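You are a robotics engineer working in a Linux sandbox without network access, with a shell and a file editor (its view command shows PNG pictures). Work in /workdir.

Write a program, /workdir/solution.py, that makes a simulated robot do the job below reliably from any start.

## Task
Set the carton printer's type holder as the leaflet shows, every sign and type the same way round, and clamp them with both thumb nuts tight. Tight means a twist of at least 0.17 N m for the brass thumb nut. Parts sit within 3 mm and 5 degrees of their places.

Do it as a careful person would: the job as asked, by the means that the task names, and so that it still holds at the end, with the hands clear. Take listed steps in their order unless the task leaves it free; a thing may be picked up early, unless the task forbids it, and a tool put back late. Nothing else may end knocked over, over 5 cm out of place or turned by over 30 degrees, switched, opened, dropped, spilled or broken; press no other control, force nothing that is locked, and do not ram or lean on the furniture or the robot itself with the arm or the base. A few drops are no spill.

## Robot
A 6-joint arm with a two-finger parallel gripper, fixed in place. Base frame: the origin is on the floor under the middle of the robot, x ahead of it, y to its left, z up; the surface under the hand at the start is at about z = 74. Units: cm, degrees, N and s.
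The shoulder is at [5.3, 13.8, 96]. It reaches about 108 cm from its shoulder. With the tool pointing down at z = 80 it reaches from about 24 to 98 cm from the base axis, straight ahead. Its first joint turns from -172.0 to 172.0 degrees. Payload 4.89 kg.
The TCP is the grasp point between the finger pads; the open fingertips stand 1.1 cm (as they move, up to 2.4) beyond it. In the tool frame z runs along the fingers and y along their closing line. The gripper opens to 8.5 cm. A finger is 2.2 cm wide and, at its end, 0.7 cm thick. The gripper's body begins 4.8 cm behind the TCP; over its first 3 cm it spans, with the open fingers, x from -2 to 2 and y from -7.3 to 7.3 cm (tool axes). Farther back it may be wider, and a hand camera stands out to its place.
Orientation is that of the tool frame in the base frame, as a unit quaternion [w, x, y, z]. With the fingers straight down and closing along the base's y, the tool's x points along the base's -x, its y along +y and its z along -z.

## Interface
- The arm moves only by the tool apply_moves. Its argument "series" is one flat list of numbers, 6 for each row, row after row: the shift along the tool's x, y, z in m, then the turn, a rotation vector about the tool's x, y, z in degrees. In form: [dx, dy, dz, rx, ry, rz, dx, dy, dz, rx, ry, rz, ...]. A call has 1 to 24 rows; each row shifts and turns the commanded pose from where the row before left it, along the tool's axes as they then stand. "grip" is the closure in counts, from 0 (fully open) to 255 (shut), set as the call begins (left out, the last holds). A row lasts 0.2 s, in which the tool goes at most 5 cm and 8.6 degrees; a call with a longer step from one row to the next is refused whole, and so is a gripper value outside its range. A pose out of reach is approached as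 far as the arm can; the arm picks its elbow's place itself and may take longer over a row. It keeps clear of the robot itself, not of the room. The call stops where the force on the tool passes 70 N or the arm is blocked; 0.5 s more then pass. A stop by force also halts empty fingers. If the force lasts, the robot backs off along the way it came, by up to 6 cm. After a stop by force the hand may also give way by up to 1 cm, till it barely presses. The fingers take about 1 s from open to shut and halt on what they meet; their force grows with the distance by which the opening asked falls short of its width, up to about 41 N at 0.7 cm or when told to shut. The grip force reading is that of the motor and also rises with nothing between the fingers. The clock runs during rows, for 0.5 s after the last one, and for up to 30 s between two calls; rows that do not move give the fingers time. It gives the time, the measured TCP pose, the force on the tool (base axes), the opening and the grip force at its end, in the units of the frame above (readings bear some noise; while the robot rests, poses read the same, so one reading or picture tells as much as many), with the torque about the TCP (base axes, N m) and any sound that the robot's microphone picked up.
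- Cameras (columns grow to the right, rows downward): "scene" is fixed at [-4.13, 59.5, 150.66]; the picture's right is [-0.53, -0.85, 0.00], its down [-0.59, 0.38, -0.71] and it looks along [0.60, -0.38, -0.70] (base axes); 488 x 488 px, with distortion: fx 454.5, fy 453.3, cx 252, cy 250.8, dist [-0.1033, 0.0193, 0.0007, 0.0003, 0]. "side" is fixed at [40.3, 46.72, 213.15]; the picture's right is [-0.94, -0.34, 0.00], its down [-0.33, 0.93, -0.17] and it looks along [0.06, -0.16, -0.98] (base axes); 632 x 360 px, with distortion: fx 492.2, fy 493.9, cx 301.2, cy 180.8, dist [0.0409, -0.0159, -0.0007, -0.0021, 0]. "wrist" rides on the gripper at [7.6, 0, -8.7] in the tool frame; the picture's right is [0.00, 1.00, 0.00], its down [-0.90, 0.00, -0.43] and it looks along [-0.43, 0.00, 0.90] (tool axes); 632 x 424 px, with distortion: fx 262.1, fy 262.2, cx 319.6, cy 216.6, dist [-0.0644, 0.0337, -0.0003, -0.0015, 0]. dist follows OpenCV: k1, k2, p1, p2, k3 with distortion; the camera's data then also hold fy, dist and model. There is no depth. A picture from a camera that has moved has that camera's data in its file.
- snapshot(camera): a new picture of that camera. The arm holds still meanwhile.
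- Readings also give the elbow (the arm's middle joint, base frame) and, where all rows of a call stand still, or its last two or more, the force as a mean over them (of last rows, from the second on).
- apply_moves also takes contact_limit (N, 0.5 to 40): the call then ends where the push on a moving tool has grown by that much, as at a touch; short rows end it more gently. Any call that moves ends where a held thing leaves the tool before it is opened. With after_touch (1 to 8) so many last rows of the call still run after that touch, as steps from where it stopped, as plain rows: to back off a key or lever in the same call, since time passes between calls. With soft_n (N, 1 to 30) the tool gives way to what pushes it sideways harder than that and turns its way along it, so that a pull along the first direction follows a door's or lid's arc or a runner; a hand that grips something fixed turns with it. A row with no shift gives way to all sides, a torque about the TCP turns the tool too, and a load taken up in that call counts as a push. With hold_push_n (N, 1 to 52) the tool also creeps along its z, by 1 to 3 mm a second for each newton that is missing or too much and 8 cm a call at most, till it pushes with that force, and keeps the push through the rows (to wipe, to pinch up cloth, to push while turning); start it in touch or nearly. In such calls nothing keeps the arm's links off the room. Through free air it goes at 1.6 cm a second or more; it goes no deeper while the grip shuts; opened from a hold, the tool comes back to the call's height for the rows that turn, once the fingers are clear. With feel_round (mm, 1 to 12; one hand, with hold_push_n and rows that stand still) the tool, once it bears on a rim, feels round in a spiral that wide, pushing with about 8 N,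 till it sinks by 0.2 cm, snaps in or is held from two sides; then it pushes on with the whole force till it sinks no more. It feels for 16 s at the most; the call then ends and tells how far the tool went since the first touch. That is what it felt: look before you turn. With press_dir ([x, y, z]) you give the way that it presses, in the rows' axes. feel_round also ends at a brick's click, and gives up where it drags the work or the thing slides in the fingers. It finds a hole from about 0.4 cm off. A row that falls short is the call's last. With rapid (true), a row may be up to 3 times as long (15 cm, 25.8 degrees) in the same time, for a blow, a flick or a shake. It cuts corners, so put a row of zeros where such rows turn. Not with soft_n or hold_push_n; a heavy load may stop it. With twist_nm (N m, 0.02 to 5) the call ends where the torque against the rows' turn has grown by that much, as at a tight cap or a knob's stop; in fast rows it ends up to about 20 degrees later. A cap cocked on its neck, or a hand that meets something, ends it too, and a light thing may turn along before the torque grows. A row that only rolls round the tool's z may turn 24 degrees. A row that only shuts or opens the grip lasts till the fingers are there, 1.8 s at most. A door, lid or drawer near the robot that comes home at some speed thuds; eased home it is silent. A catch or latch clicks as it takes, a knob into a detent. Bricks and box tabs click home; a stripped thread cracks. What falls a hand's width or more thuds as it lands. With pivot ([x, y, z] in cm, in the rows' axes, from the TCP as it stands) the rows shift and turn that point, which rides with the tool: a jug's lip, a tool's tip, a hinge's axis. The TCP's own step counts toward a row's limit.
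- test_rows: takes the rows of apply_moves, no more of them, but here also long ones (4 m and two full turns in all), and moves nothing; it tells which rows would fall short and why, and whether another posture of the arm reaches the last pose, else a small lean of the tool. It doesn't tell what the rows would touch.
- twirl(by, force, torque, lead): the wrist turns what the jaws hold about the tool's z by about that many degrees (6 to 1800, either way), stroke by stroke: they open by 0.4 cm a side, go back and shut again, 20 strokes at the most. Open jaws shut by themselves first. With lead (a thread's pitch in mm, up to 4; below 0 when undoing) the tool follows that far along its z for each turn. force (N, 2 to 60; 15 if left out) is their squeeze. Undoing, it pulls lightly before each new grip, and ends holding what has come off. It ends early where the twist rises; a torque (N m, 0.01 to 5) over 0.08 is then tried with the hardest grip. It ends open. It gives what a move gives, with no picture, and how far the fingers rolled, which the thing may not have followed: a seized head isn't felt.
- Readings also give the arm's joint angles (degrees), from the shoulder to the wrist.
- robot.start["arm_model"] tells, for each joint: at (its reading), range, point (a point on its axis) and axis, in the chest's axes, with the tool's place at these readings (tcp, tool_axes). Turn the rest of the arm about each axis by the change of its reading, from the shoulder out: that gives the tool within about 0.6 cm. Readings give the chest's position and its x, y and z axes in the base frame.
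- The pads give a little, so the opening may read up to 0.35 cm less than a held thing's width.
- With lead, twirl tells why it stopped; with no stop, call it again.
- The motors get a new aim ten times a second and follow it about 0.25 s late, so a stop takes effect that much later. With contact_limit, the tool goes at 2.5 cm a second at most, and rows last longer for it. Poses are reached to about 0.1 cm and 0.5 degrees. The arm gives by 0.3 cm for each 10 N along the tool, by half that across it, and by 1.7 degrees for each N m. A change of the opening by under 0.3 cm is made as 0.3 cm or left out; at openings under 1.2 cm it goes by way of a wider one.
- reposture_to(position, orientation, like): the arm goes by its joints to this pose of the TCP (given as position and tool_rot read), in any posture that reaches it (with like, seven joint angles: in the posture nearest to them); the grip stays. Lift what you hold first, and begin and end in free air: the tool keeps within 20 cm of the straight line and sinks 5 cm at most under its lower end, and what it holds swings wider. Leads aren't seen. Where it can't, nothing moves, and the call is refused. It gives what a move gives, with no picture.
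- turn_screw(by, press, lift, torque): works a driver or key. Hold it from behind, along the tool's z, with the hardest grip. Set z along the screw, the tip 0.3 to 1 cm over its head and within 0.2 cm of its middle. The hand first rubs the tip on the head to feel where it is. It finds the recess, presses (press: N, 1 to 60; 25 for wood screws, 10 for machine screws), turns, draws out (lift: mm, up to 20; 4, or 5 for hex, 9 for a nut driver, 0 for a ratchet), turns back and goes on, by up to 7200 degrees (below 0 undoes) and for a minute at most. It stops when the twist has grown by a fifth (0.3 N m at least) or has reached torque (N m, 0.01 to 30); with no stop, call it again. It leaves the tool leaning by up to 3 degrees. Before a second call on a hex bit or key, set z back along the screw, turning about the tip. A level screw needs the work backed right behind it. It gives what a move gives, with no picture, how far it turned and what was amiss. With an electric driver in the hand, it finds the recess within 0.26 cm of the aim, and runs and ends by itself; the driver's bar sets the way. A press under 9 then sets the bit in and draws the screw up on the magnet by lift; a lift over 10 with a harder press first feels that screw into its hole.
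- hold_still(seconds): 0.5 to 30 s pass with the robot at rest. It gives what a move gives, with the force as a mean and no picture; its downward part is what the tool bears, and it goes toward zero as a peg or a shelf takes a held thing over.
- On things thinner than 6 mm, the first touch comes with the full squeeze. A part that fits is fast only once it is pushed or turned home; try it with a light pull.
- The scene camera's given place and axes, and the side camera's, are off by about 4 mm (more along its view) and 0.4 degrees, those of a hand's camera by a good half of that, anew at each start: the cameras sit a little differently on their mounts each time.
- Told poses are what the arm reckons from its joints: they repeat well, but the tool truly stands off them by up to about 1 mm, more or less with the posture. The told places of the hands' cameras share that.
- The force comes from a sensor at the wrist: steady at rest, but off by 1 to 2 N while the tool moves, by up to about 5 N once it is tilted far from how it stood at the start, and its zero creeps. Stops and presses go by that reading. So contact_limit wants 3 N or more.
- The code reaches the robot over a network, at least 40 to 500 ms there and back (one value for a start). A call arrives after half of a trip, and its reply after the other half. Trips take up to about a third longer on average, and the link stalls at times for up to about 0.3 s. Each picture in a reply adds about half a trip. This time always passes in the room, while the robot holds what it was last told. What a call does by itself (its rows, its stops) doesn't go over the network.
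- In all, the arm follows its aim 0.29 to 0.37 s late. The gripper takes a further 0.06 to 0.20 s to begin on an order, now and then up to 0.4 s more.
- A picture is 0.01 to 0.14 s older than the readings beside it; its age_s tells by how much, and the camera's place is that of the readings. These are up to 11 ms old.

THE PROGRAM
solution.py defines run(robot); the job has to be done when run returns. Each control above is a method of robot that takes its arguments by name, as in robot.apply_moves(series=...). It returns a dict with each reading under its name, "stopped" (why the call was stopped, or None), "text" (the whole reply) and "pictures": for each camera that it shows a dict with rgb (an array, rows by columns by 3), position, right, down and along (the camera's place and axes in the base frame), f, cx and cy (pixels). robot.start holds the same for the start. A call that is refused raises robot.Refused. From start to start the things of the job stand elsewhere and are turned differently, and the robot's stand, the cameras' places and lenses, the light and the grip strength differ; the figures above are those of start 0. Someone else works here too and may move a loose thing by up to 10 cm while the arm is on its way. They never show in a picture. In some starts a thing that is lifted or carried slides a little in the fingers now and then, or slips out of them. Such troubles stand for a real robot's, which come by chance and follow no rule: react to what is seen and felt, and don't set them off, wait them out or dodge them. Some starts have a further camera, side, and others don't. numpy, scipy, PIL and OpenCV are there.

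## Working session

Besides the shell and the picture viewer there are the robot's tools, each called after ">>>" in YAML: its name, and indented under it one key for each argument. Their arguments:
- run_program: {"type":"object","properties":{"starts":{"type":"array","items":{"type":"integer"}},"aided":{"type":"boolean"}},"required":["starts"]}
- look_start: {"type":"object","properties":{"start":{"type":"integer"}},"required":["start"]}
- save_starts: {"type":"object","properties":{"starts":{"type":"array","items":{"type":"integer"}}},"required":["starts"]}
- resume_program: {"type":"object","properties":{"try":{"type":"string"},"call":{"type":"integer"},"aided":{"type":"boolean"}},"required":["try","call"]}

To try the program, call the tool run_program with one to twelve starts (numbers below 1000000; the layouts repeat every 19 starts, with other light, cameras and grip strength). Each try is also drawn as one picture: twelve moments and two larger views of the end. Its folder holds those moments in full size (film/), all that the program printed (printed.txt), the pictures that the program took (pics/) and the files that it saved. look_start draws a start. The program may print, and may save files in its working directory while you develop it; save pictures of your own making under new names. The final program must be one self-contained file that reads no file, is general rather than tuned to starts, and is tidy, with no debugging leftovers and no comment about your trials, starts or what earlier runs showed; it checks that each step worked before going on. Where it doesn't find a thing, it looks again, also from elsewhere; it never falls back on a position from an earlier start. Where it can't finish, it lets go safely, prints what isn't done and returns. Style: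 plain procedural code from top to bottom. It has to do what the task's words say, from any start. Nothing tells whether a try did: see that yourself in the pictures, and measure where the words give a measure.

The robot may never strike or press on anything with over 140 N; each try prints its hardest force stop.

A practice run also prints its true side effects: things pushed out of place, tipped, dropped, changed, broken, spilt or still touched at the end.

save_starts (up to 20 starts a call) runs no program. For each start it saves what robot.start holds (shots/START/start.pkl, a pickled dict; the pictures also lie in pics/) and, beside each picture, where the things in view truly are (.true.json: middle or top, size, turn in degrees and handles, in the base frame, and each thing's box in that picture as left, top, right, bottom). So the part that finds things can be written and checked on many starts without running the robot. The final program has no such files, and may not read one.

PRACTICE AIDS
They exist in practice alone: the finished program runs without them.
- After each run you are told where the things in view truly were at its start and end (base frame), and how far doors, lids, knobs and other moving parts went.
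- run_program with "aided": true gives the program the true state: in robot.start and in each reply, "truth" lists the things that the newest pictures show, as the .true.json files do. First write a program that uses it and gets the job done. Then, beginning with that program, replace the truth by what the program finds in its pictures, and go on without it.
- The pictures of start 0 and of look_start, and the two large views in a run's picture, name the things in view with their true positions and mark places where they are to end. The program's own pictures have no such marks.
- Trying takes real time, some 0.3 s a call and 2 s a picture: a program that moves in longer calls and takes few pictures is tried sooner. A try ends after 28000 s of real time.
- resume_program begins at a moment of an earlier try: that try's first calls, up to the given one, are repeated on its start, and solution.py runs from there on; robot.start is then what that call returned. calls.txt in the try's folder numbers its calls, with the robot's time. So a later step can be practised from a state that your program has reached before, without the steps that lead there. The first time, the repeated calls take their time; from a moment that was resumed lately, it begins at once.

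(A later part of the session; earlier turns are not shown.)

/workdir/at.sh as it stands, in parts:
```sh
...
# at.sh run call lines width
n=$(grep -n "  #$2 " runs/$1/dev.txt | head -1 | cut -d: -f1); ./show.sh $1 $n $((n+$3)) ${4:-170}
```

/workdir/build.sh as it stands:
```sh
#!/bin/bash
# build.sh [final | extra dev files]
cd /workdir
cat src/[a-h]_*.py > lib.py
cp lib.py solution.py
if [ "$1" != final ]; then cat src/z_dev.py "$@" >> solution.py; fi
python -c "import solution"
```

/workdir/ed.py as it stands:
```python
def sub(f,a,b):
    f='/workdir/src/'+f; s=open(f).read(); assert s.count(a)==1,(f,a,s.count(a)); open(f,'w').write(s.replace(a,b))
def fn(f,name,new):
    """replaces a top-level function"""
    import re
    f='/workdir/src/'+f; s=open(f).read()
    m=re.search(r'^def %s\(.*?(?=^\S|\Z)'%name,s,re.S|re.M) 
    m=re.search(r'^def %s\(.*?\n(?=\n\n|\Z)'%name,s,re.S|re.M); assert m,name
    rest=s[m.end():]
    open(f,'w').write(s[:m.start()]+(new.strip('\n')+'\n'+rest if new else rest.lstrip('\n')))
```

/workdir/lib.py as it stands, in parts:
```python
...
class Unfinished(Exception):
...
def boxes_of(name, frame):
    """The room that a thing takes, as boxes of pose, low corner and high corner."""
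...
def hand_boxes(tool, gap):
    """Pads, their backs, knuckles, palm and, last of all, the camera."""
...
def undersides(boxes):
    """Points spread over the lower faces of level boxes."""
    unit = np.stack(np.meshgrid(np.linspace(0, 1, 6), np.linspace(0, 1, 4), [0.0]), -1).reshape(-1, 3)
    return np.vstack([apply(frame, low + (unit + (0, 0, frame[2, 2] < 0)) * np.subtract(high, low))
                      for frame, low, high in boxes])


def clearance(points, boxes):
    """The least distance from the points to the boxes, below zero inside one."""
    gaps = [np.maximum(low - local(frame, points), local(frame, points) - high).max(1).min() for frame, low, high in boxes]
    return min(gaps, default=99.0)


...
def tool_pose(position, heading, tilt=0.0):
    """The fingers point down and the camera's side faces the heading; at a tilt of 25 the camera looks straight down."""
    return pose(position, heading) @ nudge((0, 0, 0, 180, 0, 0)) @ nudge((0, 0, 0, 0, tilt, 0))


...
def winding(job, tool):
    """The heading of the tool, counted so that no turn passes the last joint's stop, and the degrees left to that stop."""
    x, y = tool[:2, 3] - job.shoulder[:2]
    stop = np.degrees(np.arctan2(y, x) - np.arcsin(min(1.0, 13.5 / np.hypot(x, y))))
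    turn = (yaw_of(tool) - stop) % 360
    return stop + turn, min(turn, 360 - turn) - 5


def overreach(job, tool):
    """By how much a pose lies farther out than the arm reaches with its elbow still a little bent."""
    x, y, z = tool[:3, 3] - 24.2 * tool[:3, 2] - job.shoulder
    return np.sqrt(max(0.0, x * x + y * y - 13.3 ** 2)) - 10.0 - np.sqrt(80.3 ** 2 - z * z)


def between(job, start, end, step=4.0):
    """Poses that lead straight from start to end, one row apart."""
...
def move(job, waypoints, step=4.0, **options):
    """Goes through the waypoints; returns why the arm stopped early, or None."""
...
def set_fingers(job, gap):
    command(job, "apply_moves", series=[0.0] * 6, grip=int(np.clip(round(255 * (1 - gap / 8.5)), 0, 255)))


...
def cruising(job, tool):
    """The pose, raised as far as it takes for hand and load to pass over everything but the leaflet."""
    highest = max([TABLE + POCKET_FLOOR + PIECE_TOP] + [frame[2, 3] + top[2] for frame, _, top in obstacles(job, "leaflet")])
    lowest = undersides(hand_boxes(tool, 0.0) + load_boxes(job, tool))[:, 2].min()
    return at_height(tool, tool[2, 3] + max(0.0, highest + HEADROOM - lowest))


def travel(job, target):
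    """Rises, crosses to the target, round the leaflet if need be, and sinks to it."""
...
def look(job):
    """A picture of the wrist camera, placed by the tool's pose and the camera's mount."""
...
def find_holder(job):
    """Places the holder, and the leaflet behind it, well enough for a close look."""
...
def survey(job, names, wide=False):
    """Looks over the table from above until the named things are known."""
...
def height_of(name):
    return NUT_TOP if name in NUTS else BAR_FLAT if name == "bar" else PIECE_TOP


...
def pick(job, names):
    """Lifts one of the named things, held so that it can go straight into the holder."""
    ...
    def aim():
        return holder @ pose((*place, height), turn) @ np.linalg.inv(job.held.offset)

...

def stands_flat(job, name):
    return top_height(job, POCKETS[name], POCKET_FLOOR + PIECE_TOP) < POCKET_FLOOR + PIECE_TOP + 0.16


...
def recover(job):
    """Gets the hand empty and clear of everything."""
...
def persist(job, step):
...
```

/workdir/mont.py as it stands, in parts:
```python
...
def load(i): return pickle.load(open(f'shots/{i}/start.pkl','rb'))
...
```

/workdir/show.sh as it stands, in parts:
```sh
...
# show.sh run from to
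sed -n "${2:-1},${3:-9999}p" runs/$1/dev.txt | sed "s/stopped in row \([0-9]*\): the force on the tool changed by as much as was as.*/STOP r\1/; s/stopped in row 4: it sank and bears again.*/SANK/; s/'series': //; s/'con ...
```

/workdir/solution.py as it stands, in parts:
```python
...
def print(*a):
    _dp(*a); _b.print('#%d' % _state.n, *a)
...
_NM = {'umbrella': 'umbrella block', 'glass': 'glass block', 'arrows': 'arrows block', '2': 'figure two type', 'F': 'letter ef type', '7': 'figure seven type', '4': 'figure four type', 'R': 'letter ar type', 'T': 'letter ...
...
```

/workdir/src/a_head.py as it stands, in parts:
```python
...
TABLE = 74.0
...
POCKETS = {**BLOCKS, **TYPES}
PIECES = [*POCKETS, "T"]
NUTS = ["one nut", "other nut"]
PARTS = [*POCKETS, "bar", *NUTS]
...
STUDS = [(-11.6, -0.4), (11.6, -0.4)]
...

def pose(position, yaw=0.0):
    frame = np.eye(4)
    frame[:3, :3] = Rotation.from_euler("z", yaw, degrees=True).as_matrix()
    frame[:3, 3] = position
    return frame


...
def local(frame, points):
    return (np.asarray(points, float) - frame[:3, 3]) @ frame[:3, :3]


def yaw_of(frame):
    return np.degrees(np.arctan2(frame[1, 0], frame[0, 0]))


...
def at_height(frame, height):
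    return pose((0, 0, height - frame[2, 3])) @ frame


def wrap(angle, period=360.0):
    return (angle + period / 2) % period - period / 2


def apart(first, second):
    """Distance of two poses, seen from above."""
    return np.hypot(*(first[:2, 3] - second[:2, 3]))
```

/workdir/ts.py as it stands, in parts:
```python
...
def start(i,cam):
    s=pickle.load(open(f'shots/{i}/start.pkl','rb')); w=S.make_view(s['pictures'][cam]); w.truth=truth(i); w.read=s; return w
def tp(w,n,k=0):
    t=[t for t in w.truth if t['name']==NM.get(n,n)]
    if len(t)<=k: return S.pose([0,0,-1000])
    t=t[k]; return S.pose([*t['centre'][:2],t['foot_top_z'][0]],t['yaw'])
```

View /workdir/a0.png

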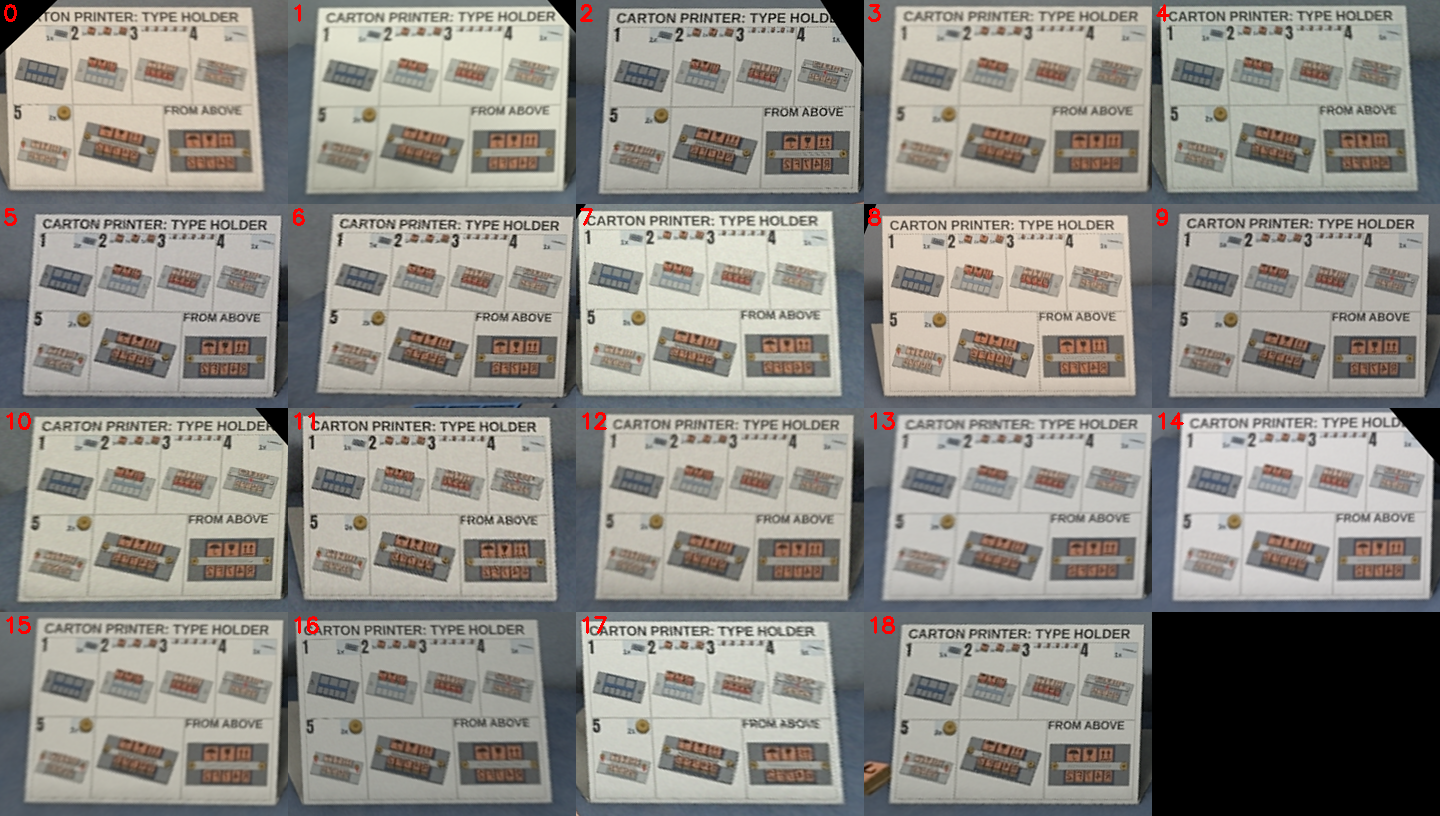

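```bash
cd /workdir && grep -H -B6 -A2 "slipped out" runs/01[456]*/dev.txt | sed "s/'series': //; s/runs\///; s/\/dev.txt//" | cut -c1-230; grep -H "DEV slid" runs/01[456]*/printed.txt | cut -c1-150
```

```text
016_start9-   #165 292s apply {2} -> [87.43 18.97 81.76] h-169.1 gap 5.20 F[0.1, 0.5, 0.7]  
016_start9-   #166 295s apply {10, 'contact_limit': 6} -> [87.44 18.97 77.58] h-169.1 gap 5.20 F[-0.1, 0.1, 0.8]  
016_start9-   #167 297s apply {1, 'grip': 255} -> [87.44 18.97 77.6 ] h-169.1 gap 3.60 F[0.0, 0.0, 1.0]  
016_start9-   #168 snap
016_start9- measure_load [-0.02 -0.01  3.6 ] y-180.0 l0.0 q0.98 true [([87.5, 19.0, 75.5], 11.0, 0)]
016_start9-   #169 299s apply {3} -> [87.49 18.98 82.91] h-169.1 gap 0.08 F[0.0, -0.2, 0.0] stopped in row 3: the held thing left the tool; the commanded pose is  
016_start9:4 slipped out of the fingers
016_start9-   #170 300s apply {2} -> [87.48 18.99 86.01] h-169.1 gap 0.00 F[-0.2, 0.2, 0.0]  
016_start9-   #171 302s apply {6} -> [89.94 15.87 91.1 ] h-137.1 gap 0.00 F[-0.3, -0.1, -1.1]  
--
016_start9-   #228 396s apply {10, 'contact_limit': 6} -> [43.09 32.77 77.33] h-40.9 gap 2.20 F[0.2, -0.2, 0.6]  
016_start9-   #229 397s apply {1, 'grip': 255} -> [43.09 32.77 77.32] h-40.9 gap 0.60 F[0.2, -0.3, 0.6]  
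016_start9-   #230 snap
016_start9- measure_load [-1.94  0.    3.32] y-179.9 l0.0 q1.00 true [([41.6, 34.1, 75.0], -41.0, 0)]
016_start9-   #231 399s apply {3} -> [43.08 32.79 82.61] h-40.9 gap 0.60 F[-0.2, -0.3, -1.8]  
016_start9-   #232 401s apply {6} -> [61.38 37.17 82.7 ] h-46.7 gap 0.00 F[-0.2, -0.8, 0.5] stopped in row 6: the held thing left the tool; the commanded pose is  
016_start9:bar slipped out of the fingers
016_start9-   #233 402s apply {2} -> [61.35 37.19 85.99] h-46.7 gap 0.00 F[-0.2, 0.0, -0.2]  
016_start9-   #234 406s apply {13} -> [64.69 42.9  90.06] h-136.7 gap 0.00 F[-0.3, -0.2, -0.6]  
runs/015_start7/printed.txt:#118 DEV slid F 0.03 -> 0.26 [([59.0, 40.1, 79.9], -46.0, 0)]
runs/015_start9/printed.txt:#25 DEV slid glass 0.09 -> 0.40 [([62.8, 40.9, 79.8], -47.0, 1)]
runs/015_start9/printed.txt:#47 DEV slid arrows 0.01 -> 0.51 [([66.4, 37.0, 79.5], -47.0, 3)]
runs/016_start11/printed.txt:#95 DEV slid 4 3.51 -> 3.91 [([65.1, 33.5, 80.5], -42.0, 1)]
runs/016_start13/printed.txt:#25 DEV slid glass 3.37 -> 3.89 [([76.5, 41.2, 80.3], -42.0, 1)]
runs/016_start13/printed.txt:#92 DEV slid R 3.53 -> 3.78 [([76.6, 31.8, 80.7], -43.0, 1)]
runs/016_start13/printed.txt:#139 DEV slid F 3.53 -> 3.89 [([69.6, 38.3, 80.5], -42.0, 1)]
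runs/016_start13/printed.txt:#161 DEV slid 7 3.59 -> 3.72 [([71.9, 36.2, 80.7], -43.0, 0)]
runs/016_start13/printed.txt:#183 DEV slid 4 3.58 -> 4.24 [([74.3, 34.0, 80.1], -43.0, 0)]
runs/016_start7/printed.txt:#93 DEV slid 7 3.45 -> 3.59 [([61.2, 37.7, 80.7], -46.0, 0)]
runs/016_start7/printed.txt:#196 DEV slid 2 3.50 -> 3.75 [([56.8, 42.4, 80.7], -46.0, 0)]
runs/016_start9/printed.txt:#25 DEV slid glass 3.42 -> 3.71 [([62.8, 41.0, 80.5], -47.0, 0)]
```

```bash
cd /workdir && cat > src/x_dropstat.py <<'E'

import random as _random
def _circle(job, place, height):
    views = []
    for turn in (180, 270, 0, 90):
        tool = tool_pose((0, 0, 0), yaw_of(job.things["holder"]) + turn)
        tool[:3, 3] = np.array([*place, TABLE + height]) - 1 * tool[:3, 0]
        lf = job.things['leaflet']
        for _ in range(20):
            if clearance(undersides(hand_boxes(tool, 8.5)), boxes_of('leaflet', lf)) > 2: break
            tool[:3, 3] -= lf[:3, 1]
        out = tool[:2, 3] - job.shoulder[:2]; tool[:2, 3] -= out / np.linalg.norm(out) * max(0, overreach(job, tool))
        if winding(job, tool)[1] > 15:
            travel(job, tool); views.append(look(job))
    return views
def do_job(job):
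    rng = _random.Random(int(abs(job.robot.start['position'][0] * 1000)))
    find_holder(job); persist(job, calibrate); survey(job, [*PIECES, "bar", *NUTS])
    n = rng.choice([0, 2, 3, 4, 5, 6, 7, 8, 9]); print('normal', n)
    globals()['stands_flat'] = lambda *a: True
    while len(job.done) < n: persist(job, next_step)
    k = 0
    for name in [x for x in PARTS if x not in job.done]:
        for rep in range(3):
            try:
                pick(job, [name])
                place = POCKETS.get(name, (0, -0.4) if name == 'bar' else STUDS[NUTS.index(name)])
                holder = job.things['holder']
                turn = 0 if name in POCKETS else 180 * (abs(wrap(yaw_of(job.tool @ job.held.offset) - yaw_of(holder))) > 90) if name == 'bar' else 180 * (place[0] > 0)
                target = cruising(job, holder @ pose((*place, 2), turn) @ np.linalg.inv(job.held.offset))
                path = [job.aim] + between(job, job.aim, target)
                i = max(0, rng.randint(1, len(path)) - 2)
                move(job, [path[i]])
                held, job.held = job.held, None
                move(job, [path[min(i + 3, len(path) - 1)]], grip=int(255 * (1 - (held.width + 1.0) / 8.5)))
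                place = job.tool[:2, 3]
                move(job, [at_height(job.aim, job.aim[2, 3] + 5)])
                set_fingers(job, 8.5)
                views = _circle(job, place, 20 if name == 'bar' else 14)
                tr = [t for t in _state.truth if t['name'] == _NM[name]]
                tr.sort(key=lambda t: np.hypot(*(t['centre'][:2] - place)))
                t = tr[0]
                print('DROP', name, 'row %d/%d' % (i + 2, len(path)), 'in holder frame', local(holder, t['centre'])[:2], 'z', t['foot_top_z'], 'tilt', t['tilt'], 'off %.1f' % np.hypot(*(t['centre'][:2] - place)))
                for v in views: v.rgb = v.rgb.astype(np.uint8)
                _pk.dump(dict(name=name, place=place, things=dict(job.things), done=set(job.done), views=views, truth=_state.truth, t=t), open('drop%02d.pkl' % k, 'wb')); k += 1
                job.things[name] = pose((*t['centre'][:2], TABLE), t['yaw'])
                if t['tilt'] > 2 or t['foot_top_z'][0] > 74.2:
                    job.things[name] = pose((*t['centre'][:2], max(74.4, t['foot_top_z'][1] - height_of(name))), t['yaw'])
                    break
            except (Setback, Unfinished) as e:
                print('X', e); recover(job); job.astray.clear(); break
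        job.done.add(name)
E
./build.sh src/x_dropstat.py && python - <<'E'
import pickle,random
for i in range(19):
    s=pickle.load(open(f'/workdir/shots/{i}/start.pkl','rb')); r=random.Random(int(abs(s['position'][0]*1000))); print(i,r.choice([0, 2, 3, 4, 5, 6, 7, 8, 9]),end='; ')
E
```

```text
0 7; 1 3; 2 5; 3 3; 4 8; 5 2; 6 9; 7 2; 8 6; 9 0; 10 0; 11 0; 12 2; 13 0; 14 7; 15 6; 16 4; 17 3; 18 8; 
```

>>> run_program:
  starts: [14,15,16,17,6,10]
  aided: true

```text
start 14: the program crashed; ended at 259 s after 149 calls; force stops 0; side effects: pp ar is still touched; picture: runs/017_start14/film.png
truly, at the start (base frame, cm): type holder middle [63.5, 31.7, 76.0], turned -51.0 degrees; arrows block middle [28.8, 34.9, 75.5], turned 26.0 degrees; glass block middle [39.7, 48.4, 75.5], turned -4.0 degrees; umbrella block middle [44.7, 60.3, 75.5], turned 132.0 degrees; letter ar type middle [92.5, 17.6, 75.5], turned -99.0 degrees; figure four type middle [82.6, 22.4, 75.5], turned -59.0 degrees; figure seven type middle [43.3, 19.9, 75.5], turned 165.0 degrees; letter ef type middle [34.6, 28.9, 75.5], turned -42.0 degrees; figure two type middle [55.2, 6.4, 75.5], turned -36.0 degrees; clamp bar middle [52.6, 24.2, 74.9], turned -37.0 degrees; brass thumb nut middle [53.7, 49.7, 74.7], turned 131.0 degrees; brass thumb nut middle [41.3, 39.5, 74.7], turned 105.0 degrees; leaflet middle [77.2, 54.5, 87.3], turned -34.0 degrees
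truly, at the end (base frame, cm): type holder middle [63.5, 31.7, 76.0], turned -51.0 degrees; arrows block middle [69.3, 29.6, 76.6], turned -51.0 degrees; glass block middle [66.0, 33.7, 76.6], turned -51.0 degrees; umbrella block middle [62.6, 38.0, 76.6], turned -50.0 degrees; letter ar type middle [92.5, 17.6, 80.8], turned -99.0 degrees; figure four type middle [62.8, 27.0, 76.6], turned -51.0 degrees; figure seven type middle [60.7, 29.5, 76.6], turned -51.0 degrees; letter ef type middle [58.7, 31.9, 76.6], turned -51.0 degrees; figure two type middle [56.7, 34.4, 76.6], turned -51.0 degrees; clamp bar middle [52.6, 24.2, 74.9], turned -37.0 degrees; brass thumb nut middle [53.7, 49.7, 74.7], turned 131.0 degrees; brass thumb nut middle [41.3, 39.5, 74.7], turned 105.0 degrees; letter tee type middle [62.9, 6.4, 75.5], turned -45.0 degrees; leaflet middle [77.2, 54.5, 87.3], turned -34.0 degrees
#15 normal 7
Traceback (most recent call last):
  File "solution.py", line 1187, in run
    _run0(_Rec(robot)); print('real time %.0f' % (_time.time() - _state.t0))
    ~~~~~^^^^^^^^^^^^^
  File "solution.py", line 1124, in run
    do_job(job)
    ~~~~~~^^^^^
  File "solution.py", line 1214, in do_job
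    place = POCKETS.get(name, (0, -0.4) if name == 'bar' else STUDS[NUTS.index(name)])
                                                                    ~~~~~~~~~~^^^^^^
ValueError: 'R' is not in list

start 15: the program crashed; ended at 209 s after 133 calls; force stops 0; side effects: pp two is still touched; picture: runs/017_start15/film.png
truly, at the start (base frame, cm): type holder middle [67.8, 36.4, 76.0], turned -43.0 degrees; arrows block middle [39.6, 42.0, 75.5], turned -66.0 degrees; glass block middle [56.7, 55.6, 75.5], turned -131.0 degrees; umbrella block middle [51.8, 75.4, 75.5], turned -10.0 degrees; letter ar type middle [92.3, 30.3, 75.5], turned -32.0 degrees; figure four type middle [59.9, 15.2, 75.5], turned 158.0 degrees; figure seven type middle [65.6, 19.7, 75.5], turned -1.0 degrees; letter ef type middle [42.7, 52.8, 75.5], turned 135.0 degrees; figure two type middle [85.6, 2.5, 75.5], turned -122.0 degrees; clamp bar middle [48.2, 27.2, 74.9], turned 107.0 degrees; brass thumb nut middle [45.4, 45.6, 74.7], turned -55.0 degrees; brass thumb nut middle [33.9, 34.7, 74.7], turned -13.0 degrees
truly, at the end (base frame, cm): type holder middle [67.8, 36.4, 76.0], turned -43.0 degrees; arrows block middle [74.0, 35.1, 76.6], turned -44.0 degrees; glass block middle [70.0, 38.8, 76.6], turned -43.0 degrees; umbrella block middle [66.1, 42.5, 76.6], turned -44.0 degrees; letter ar type middle [92.3, 30.3, 75.5], turned -32.0 degrees; figure four type middle [67.7, 31.7, 76.6], turned -43.0 degrees; figure seven type middle [65.4, 33.9, 76.6], turned -44.0 degrees; letter ef type middle [63.0, 36.0, 76.6], turned -44.0 degrees; figure two type middle [85.6, 2.5, 80.9], turned -122.0 degrees; clamp bar middle [48.2, 27.2, 74.9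], turned 107.0 degrees; brass thumb nut middle [45.4, 45.6, 74.7], turned -55.0 degrees; brass thumb nut middle [33.9, 34.7, 74.7], turned -13.0 degrees; letter tee type middle [66.5, 9.9, 75.5], turned -45.0 degrees
#17 normal 6
Traceback (most recent call last):
  File "solution.py", line 1187, in run
    _run0(_Rec(robot)); print('real time %.0f' % (_time.time() - _state.t0))
    ~~~~~^^^^^^^^^^^^^
  File "solution.py", line 1124, in run
    do_job(job)
    ~~~~~~^^^^^
  File "solution.py", line 1214, in do_job
    place = POCKETS.get(name, (0, -0.4) if name == 'bar' else STUDS[NUTS.index(name)])
                                                                    ~~~~~~~~~~^^^^^^
ValueError: '2' is not in list

start 16: the program crashed; ended at 183 s after 95 calls; force stops 0; side effects: pp two is still touched; picture: runs/017_start16/film.png
truly, at the start (base frame, cm): type holder middle [53.0, 24.1, 76.0], turned -49.0 degrees; arrows block middle [24.3, 25.1, 75.5], turned -39.0 degrees; glass block middle [32.5, 30.4, 75.5], turned -12.0 degrees; umbrella block middle [37.9, 54.6, 75.5], turned -162.0 degrees; letter ar type middle [66.0, 5.7, 75.5], turned -120.0 degrees; figure four type middle [72.8, 9.8, 75.5], turned -120.0 degrees; figure seven type middle [77.3, 0.7, 75.5], turned -16.0 degrees; letter ef type middle [31.6, 18.5, 75.5], turned 37.0 degrees; figure two type middle [42.0, 5.3, 75.5], turned 167.0 degrees; clamp bar middle [49.0, 9.1, 74.9], turned -39.0 degrees; brass thumb nut middle [35.7, 37.3, 74.7], turned -134.0 degrees; brass thumb nut middle [67.6, 29.7, 74.7], turned -156.0 degrees; letter tee type middle [59.4, -4.2, 75.5], turned -45.0 degrees
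truly, at the end (base frame, cm): type holder middle [53.0, 24.1, 76.0], turned -49.0 degrees; arrows block middle [59.0, 22.2, 76.6], turned -49.0 degrees; glass block middle [55.5, 26.2, 76.6], turned -49.0 degrees; umbrella block middle [51.9, 30.4, 76.6], turned -48.0 degrees; letter ar type middle [66.0, 5.7, 75.5], turned -120.0 degrees; figure four type middle [72.8, 9.8, 75.5], turned -120.0 degrees; figure seven type middle [77.3, 0.7, 75.5], turned -16.0 degrees; letter ef type middle [48.2, 24.2, 76.6], turned -49.0 degrees; figure two type middle [42.0, 5.3, 80.9], turned 167.0 degrees; clamp bar middle [49.0, 9.1, 74.9], turned -39.0 degrees; brass thumb nut middle [35.7, 37.3, 74.7], turned -134.0 degrees; brass thumb nut middle [67.6, 29.7, 74.7], turned -156.0 degrees; letter tee type middle [59.4, -4.2, 75.5], turned -45.0 degrees
#15 normal 4
Traceback (most recent call last):
  File "solution.py", line 1187, in run
    _run0(_Rec(robot)); print('real time %.0f' % (_time.time() - _state.t0))
    ~~~~~^^^^^^^^^^^^^
  File "solution.py", line 1124, in run
    do_job(job)
    ~~~~~~^^^^^
  File "solution.py", line 1214, in do_job
    place = POCKETS.get(name, (0, -0.4) if name == 'bar' else STUDS[NUTS.index(name)])
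                                                                    ~~~~~~~~~~^^^^^^
ValueError: '2' is not in list

start 17: the program crashed; ended at 179 s after 95 calls; force stops 0; side effects: pp two is still touched; picture: runs/017_start17/film.png
truly, at the start (base frame, cm): type holder middle [67.8, 22.3, 76.0], turned -55.0 degrees; arrows block middle [43.8, 58.3, 75.5], turned 88.0 degrees; glass block middle [46.6, 35.5, 75.5], turned 91.0 degrees; umbrella block middle [51.6, 52.2, 75.5], turned -143.0 degrees; letter ar type middle [66.3, -12.8, 75.5], turned -145.0 degrees; figure four type middle [93.8, 8.3, 75.5], turned -96.0 degrees; figure seven type middle [82.8, -13.5, 75.5], turned 178.0 degrees; letter ef type middle [39.0, 29.2, 75.5], turned 105.0 degrees; figure two type middle [79.5, -3.0, 75.5], turned 71.0 degrees; clamp bar middle [54.5, 9.3, 74.9], turned -48.0 degrees; brass thumb nut middle [43.2, 44.5, 74.7], turned -68.0 degrees; brass thumb nut middle [46.0, 9.1, 74.7], turned 116.0 degrees; letter tee type middle [66.5, -4.2, 75.5], turned -45.0 degrees
truly, at the end (base frame, cm): type holder middle [67.8, 22.3, 76.0], turned -55.0 degrees; arrows block middle [73.5, 19.7, 76.6], turned -54.0 degrees; glass block middle [70.4, 24.1, 76.6], turned -55.0 degrees; umbrella block middle [67.3, 28.6, 76.6], turned -54.0 degrees; letter ar type middle [66.3, -12.8, 75.5], turned -145.0 degrees; figure four type middle [93.8, 8.3, 75.5], turned -96.0 degrees; figure seven type middle [82.8, -13.5, 75.5], turned 178.0 degrees; letter ef type middle [39.0, 29.2, 75.5], turned 105.0 degrees; figure two type middle [79.5, -3.0, 80.8], turned 72.0 degrees; clamp bar middle [54.5, 9.3, 74.9], turned -48.0 degrees; brass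 thumb nut middle [43.2, 44.5, 74.7], turned -68.0 degrees; brass thumb nut middle [46.0, 9.1, 74.7], turned 116.0 degrees; letter tee type middle [66.5, -4.2, 75.5], turned -45.0 degrees; leaflet middle [81.4, 41.2, 87.3], turned -46.0 degrees
#17 normal 3
#63 arrows slipped out of the fingers
Traceback (most recent call last):
  File "solution.py", line 1187, in run
    _run0(_Rec(robot)); print('real time %.0f' % (_time.time() - _state.t0))
    ~~~~~^^^^^^^^^^^^^
  File "solution.py", line 1124, in run
    do_job(job)
    ~~~~~~^^^^^
  File "solution.py", line 1214, in do_job
    place = POCKETS.get(name, (0, -0.4) if name == 'bar' else STUDS[NUTS.index(name)])
                                                                    ~~~~~~~~~~^^^^^^
ValueError: '2' is not in list

start 6: the program ran to its end; ended at 625 s after 319 calls; force stops 0; side effects: none; picture: runs/017_start6/film.png
truly, at the start (base frame, cm): type holder middle [57.6, 36.4, 76.0], turned -45.0 degrees; arrows block middle [36.7, 44.0, 75.5], turned 52.0 degrees; glass block middle [45.4, 51.0, 75.5], turned 29.0 degrees; umbrella block middle [36.7, 64.6, 75.5], turned -176.0 degrees; letter ar type middle [80.8, 13.1, 75.5], turned 120.0 degrees; figure four type middle [76.8, 3.8, 75.5], turned 83.0 degrees; figure seven type middle [71.4, 21.6, 75.5], turned 8.0 degrees; letter ef type middle [19.8, 54.4, 75.5], turned -167.0 degrees; figure two type middle [55.5, 16.5, 75.5], turned -63.0 degrees; clamp bar middle [32.1, 36.9, 74.9], turned -43.0 degrees; brass thumb nut middle [33.2, 54.8, 74.7], turned -155.0 degrees; brass thumb nut middle [48.1, 27.7, 74.7], turned -145.0 degrees; leaflet middle [66.1, 54.9, 87.3], turned -48.0 degrees
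truly, at the end (base frame, cm): type holder middle [57.6, 36.4, 76.0], turned -45.0 degrees; arrows block middle [63.6, 34.8, 76.6], turned -45.0 degrees; glass block middle [59.8, 38.6, 76.6], turned -45.0 degrees; umbrella block middle [56.0, 42.5, 76.6], turned -45.0 degrees; letter ar type middle [59.6, 29.3, 76.6], turned -45.0 degrees; figure four type middle [57.3, 31.5, 76.6], turned -45.0 degrees; figure seven type middle [55.0, 33.8, 76.6], turned -45.0 degrees; letter ef type middle [52.7, 36.1, 76.6], turned -45.0 degrees; figure two type middle [50.5, 38.3, 76.6], turned -45.0 degrees; clamp bar middle [57.2, 36.0, 76.9], turned -45.0 degrees; brass thumb nut middle [38.5, 34.4, 74.7], turned -131.0 degrees; brass thumb nut middle [48.3, 33.5, 74.7], turned -44.0 degrees; letter tee type middle [59.4, 9.9, 75.5], turned -45.0 degrees; leaflet middle [66.1, 54.9, 87.3], turned -48.0 degrees
#17 normal 9
#159 DEV slid F 3.42 -> 3.78 [([52.8, 36.1, 80.5], -45.0, 0)]
#176 the fingers did not close on bar as they should
#191 bar slipped out of the fingers
#238 DROP one nut row 2/23 in holder frame [ -0.56 -12.76] z [74.0, 75.4] tilt 0 off 2.1
#259 DROP one nut row 10/33 in holder frame [-3.6  -9.58] z [74.0, 75.4] tilt 0 off 1.3
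#280 DROP one nut row 5/36 in holder frame [-4.45 -8.6 ] z [74.0, 75.4] tilt 0 off 0.8
#301 DROP other nut row 7/12 in holder frame [-4.45 -8.6 ] z [74.0, 75.4] tilt 0 off 8.6
#304 other nut is not where it was
#314 X other nut lay awkwardly and is taken afresh from a free place
#319 The holder is set and clamped.
#319 real time 826

start 10: the program crashed; ended at 69 s after 32 calls; force stops 0; side effects: pp glass is still touched; picture: runs/017_start10/film.png
truly, at the start (base frame, cm): type holder middle [53.5, 30.6, 76.0], turned -42.0 degrees; arrows block middle [45.0, 49.0, 75.5], turned 48.0 degrees; glass block middle [26.5, 44.7, 75.5], turned -172.0 degrees; umbrella block middle [28.9, 21.0, 75.5], turned -54.0 degrees; letter ar type middle [71.8, 5.7, 75.5], turned 149.0 degrees; figure four type middle [82.3, -3.6, 75.5], turned -159.0 degrees; figure seven type middle [62.8, 4.8, 75.5], turned 26.0 degrees; letter ef type middle [31.2, 35.9, 75.5], turned 112.0 degrees; figure two type middle [87.6, 16.9, 75.5], turned -121.0 degrees; clamp bar middle [46.7, 14.4, 74.9], turned 112.0 degrees; brass thumb nut middle [38.9, 6.2, 74.7], turned -83.0 degrees; brass thumb nut middle [65.0, 10.5, 74.7], turned -113.0 degrees; letter tee type middle [55.9, -0.7, 75.5], turned -45.0 degrees
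truly, at the end (base frame, cm): type holder middle [53.5, 30.6, 76.0], turned -42.0 degrees; arrows block middle [45.0, 49.0, 75.5], turned 48.0 degrees; glass block middle [26.5, 44.6, 80.8], turned -172.0 degrees; umbrella block middle [27.7, 20.4, 75.5], turned -56.0 degrees; letter ar type middle [71.8, 5.7, 75.5], turned 149.0 degrees; figure four type middle [82.3, -3.6, 75.5], turned -159.0 degrees; figure seven type middle [62.8, 4.8, 75.5], turned 26.0 degrees; letter ef type middle [31.2, 35.9, 75.5], turned 112.0 degrees; figure two type middle [87.6, 16.9, 75.5], turned -121.0 degrees; clamp bar middle [46.7, 14.4, 74.9], turned 112.0 degrees; brass thumb nut middle [38.9, 6.2, 74.7], turned -83.0 degrees; brass thumb nut middle [65.0, 10.5, 74.7], turned -113.0 degrees; leaflet middle [71.9, 44.4, 87.3], turned -41.0 degrees
#15 normal 0
#23 X umbrella slipped out of the fingers
Traceback (most recent call last):
  File "solution.py", line 1187, in run
    _run0(_Rec(robot)); print('real time %.0f' % (_time.time() - _state.t0))
    ~~~~~^^^^^^^^^^^^^
  File "solution.py", line 1124, in run
    do_job(job)
    ~~~~~~^^^^^
  File "solution.py", line 1214, in do_job
    place = POCKETS.get(name, (0, -0.4) if name == 'bar' else STUDS[NUTS.index(name)])
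                                                                    ~~~~~~~~~~^^^^^^
ValueError: 'glass' is not in list
```

```bash
cd /workdir && grep -H -B5 -A1 "slipped out" runs/017*/dev.txt | sed "s/'series': //; s/runs\///; s/\/dev.txt//" | cut -c1-200; grep -H relocate runs/017*/dev.txt | cut -c1-200; sed -i "s/place = POCKETS.get(name, (0, -0.4) if name == 'bar' else STUDS\[NUTS.index(name)\])/place = POCKETS[name] if name in POCKETS else (0, -0.4) if name == 'bar' else STUDS[NUTS.index(name)]/" src/x_dropstat.py
```

```text
017_start10-   #20 49s apply {10, 'contact_limit': 6} -> [28.96 21.11 77.28] h-54.7 gap 6.03 F[0.4, 0.3, -0.4]  
017_start10-   #21 51s apply {1, 'grip': 255} -> [28.96 21.11 77.3 ] h-54.7 gap 4.39 F[0.3, 0.1, 0.0]  
017_start10-   #22 snap
017_start10- measure_load [ 0.06 -0.01  3.3 ] y0.4 l0.0 q1.00 true [([29.0, 21.1, 75.5], -55.0, 0)]
017_start10-   #23 53s apply {3} -> [28.89 21.09 82.53] h-54.7 gap 2.29 F[0.2, 0.3, -0.8] stopped in row 3: the held thing left the tool; the commanded pose is  
017_start10:X umbrella slipped out of the fingers
017_start10-   #24 54s apply {2} -> [28.91 21.09 86.02] h-54.7 gap 0.00 F[-0.2, -0.2, -0.6]  
--
017_start17-   #60 125s apply {1, 'grip': 255} -> [43.88 58.16 77.34] h88.5 gap 4.40 F[-0.1, 0.3, 1.1]  
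017_start17-   #61 snap
017_start17- measure_load [0.09 0.04 3.34] y0.0 l0.0 q1.00 true [([43.9, 58.3, 75.5], 88.0, 0)]
017_start17-   #62 126s apply {3} -> [43.9  58.23 82.6 ] h88.5 gap 4.40 F[-0.2, 0.0, 0.1]  
017_start17-   #63 130s apply {24} -> [57.35 40.95 82.66] h-173.2 gap 0.00 F[-0.4, 0.1, 0.8] stopped in row 13: the held thing left the tool; the commanded pose is 
017_start17:arrows slipped out of the fingers
017_start17-   #64 131s apply {2} -> [57.32 40.93 86.05] h-173.2 gap 0.00 F[0.0, 0.3, 0.4]  
--
017_start6-   #188 366s apply {10, 'contact_limit': 6} -> [28.7  33.58 77.33] h137.9 gap 2.20 F[0.2, 0.4, 0.9]  
017_start6-   #189 368s apply {1, 'grip': 255} -> [28.71 33.59 77.34] h137.9 gap 0.61 F[0.3, 0.4, 1.0]  
017_start6-   #190 snap
017_start6- measure_load [-1.95 -0.    3.34] y0.1 l0.0 q1.00 true [([30.2, 32.3, 74.9], -42.0, 0)]
017_start6-   #191 370s apply {3} -> [28.65 33.56 82.67] h137.9 gap 0.00 F[0.3, 0.0, -0.2] stopped in row 3: the held thing left the tool; the commanded pose is  
017_start6:bar slipped out of the fingers
017_start6-   #192 371s apply {2} -> [28.68 33.58 86.  ] h137.9 gap 0.00 F[-0.1, 0.0, 0.0]  
runs/017_start17/dev.txt: relocate arrows [54.62 44.26 74.  ] y167.8 l0.0 true [([54.7, 44.4, 75.5], 168.0, 0)]
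runs/017_start6/dev.txt: relocate bar [30.17 32.29 74.  ] y137.9 l0.0 true [([30.2, 32.3, 74.9], -42.0, 0)]
runs/017_start6/dev.txt: relocate bar [30.1  32.27 74.  ] y138.3 l0.0 true [([30.1, 32.3, 74.9], -42.0, 0)]
runs/017_start6/dev.txt: relocate other nut [46.28 40.14 75.15] y0.0 l0.0 true [([46.3, 40.1, 75.8], 34.0, 180), ([48.3, 33.5, 74.7], -44.0, 0)]
```

```bash
cd /workdir && python - <<'E'
from ed import *
sub('x_dropstat.py',"i = max(0, rng.randint(1, len(path)) - 2)","near = [q for q, p in enumerate(path) if apart(p, target) < 15]; i = max(0, rng.choice(near) - 1)")
sub('x_dropstat.py',"tr.sort(key=lambda t: np.hypot(*(t['centre'][:2] - place)))","tr.sort(key=lambda t: np.hypot(*(t['centre'][:2] - place)) + 50 * any(np.hypot(*(t['centre'][:2] - job.things[o][:2, 3])) < 0.6 for o in NUTS if o in job.things and name in NUTS))")
sub('x_dropstat.py',"for rep in range(3):","for rep in range(2):")
E
./build.sh src/x_dropstat.py
```

```text
(no output)
```

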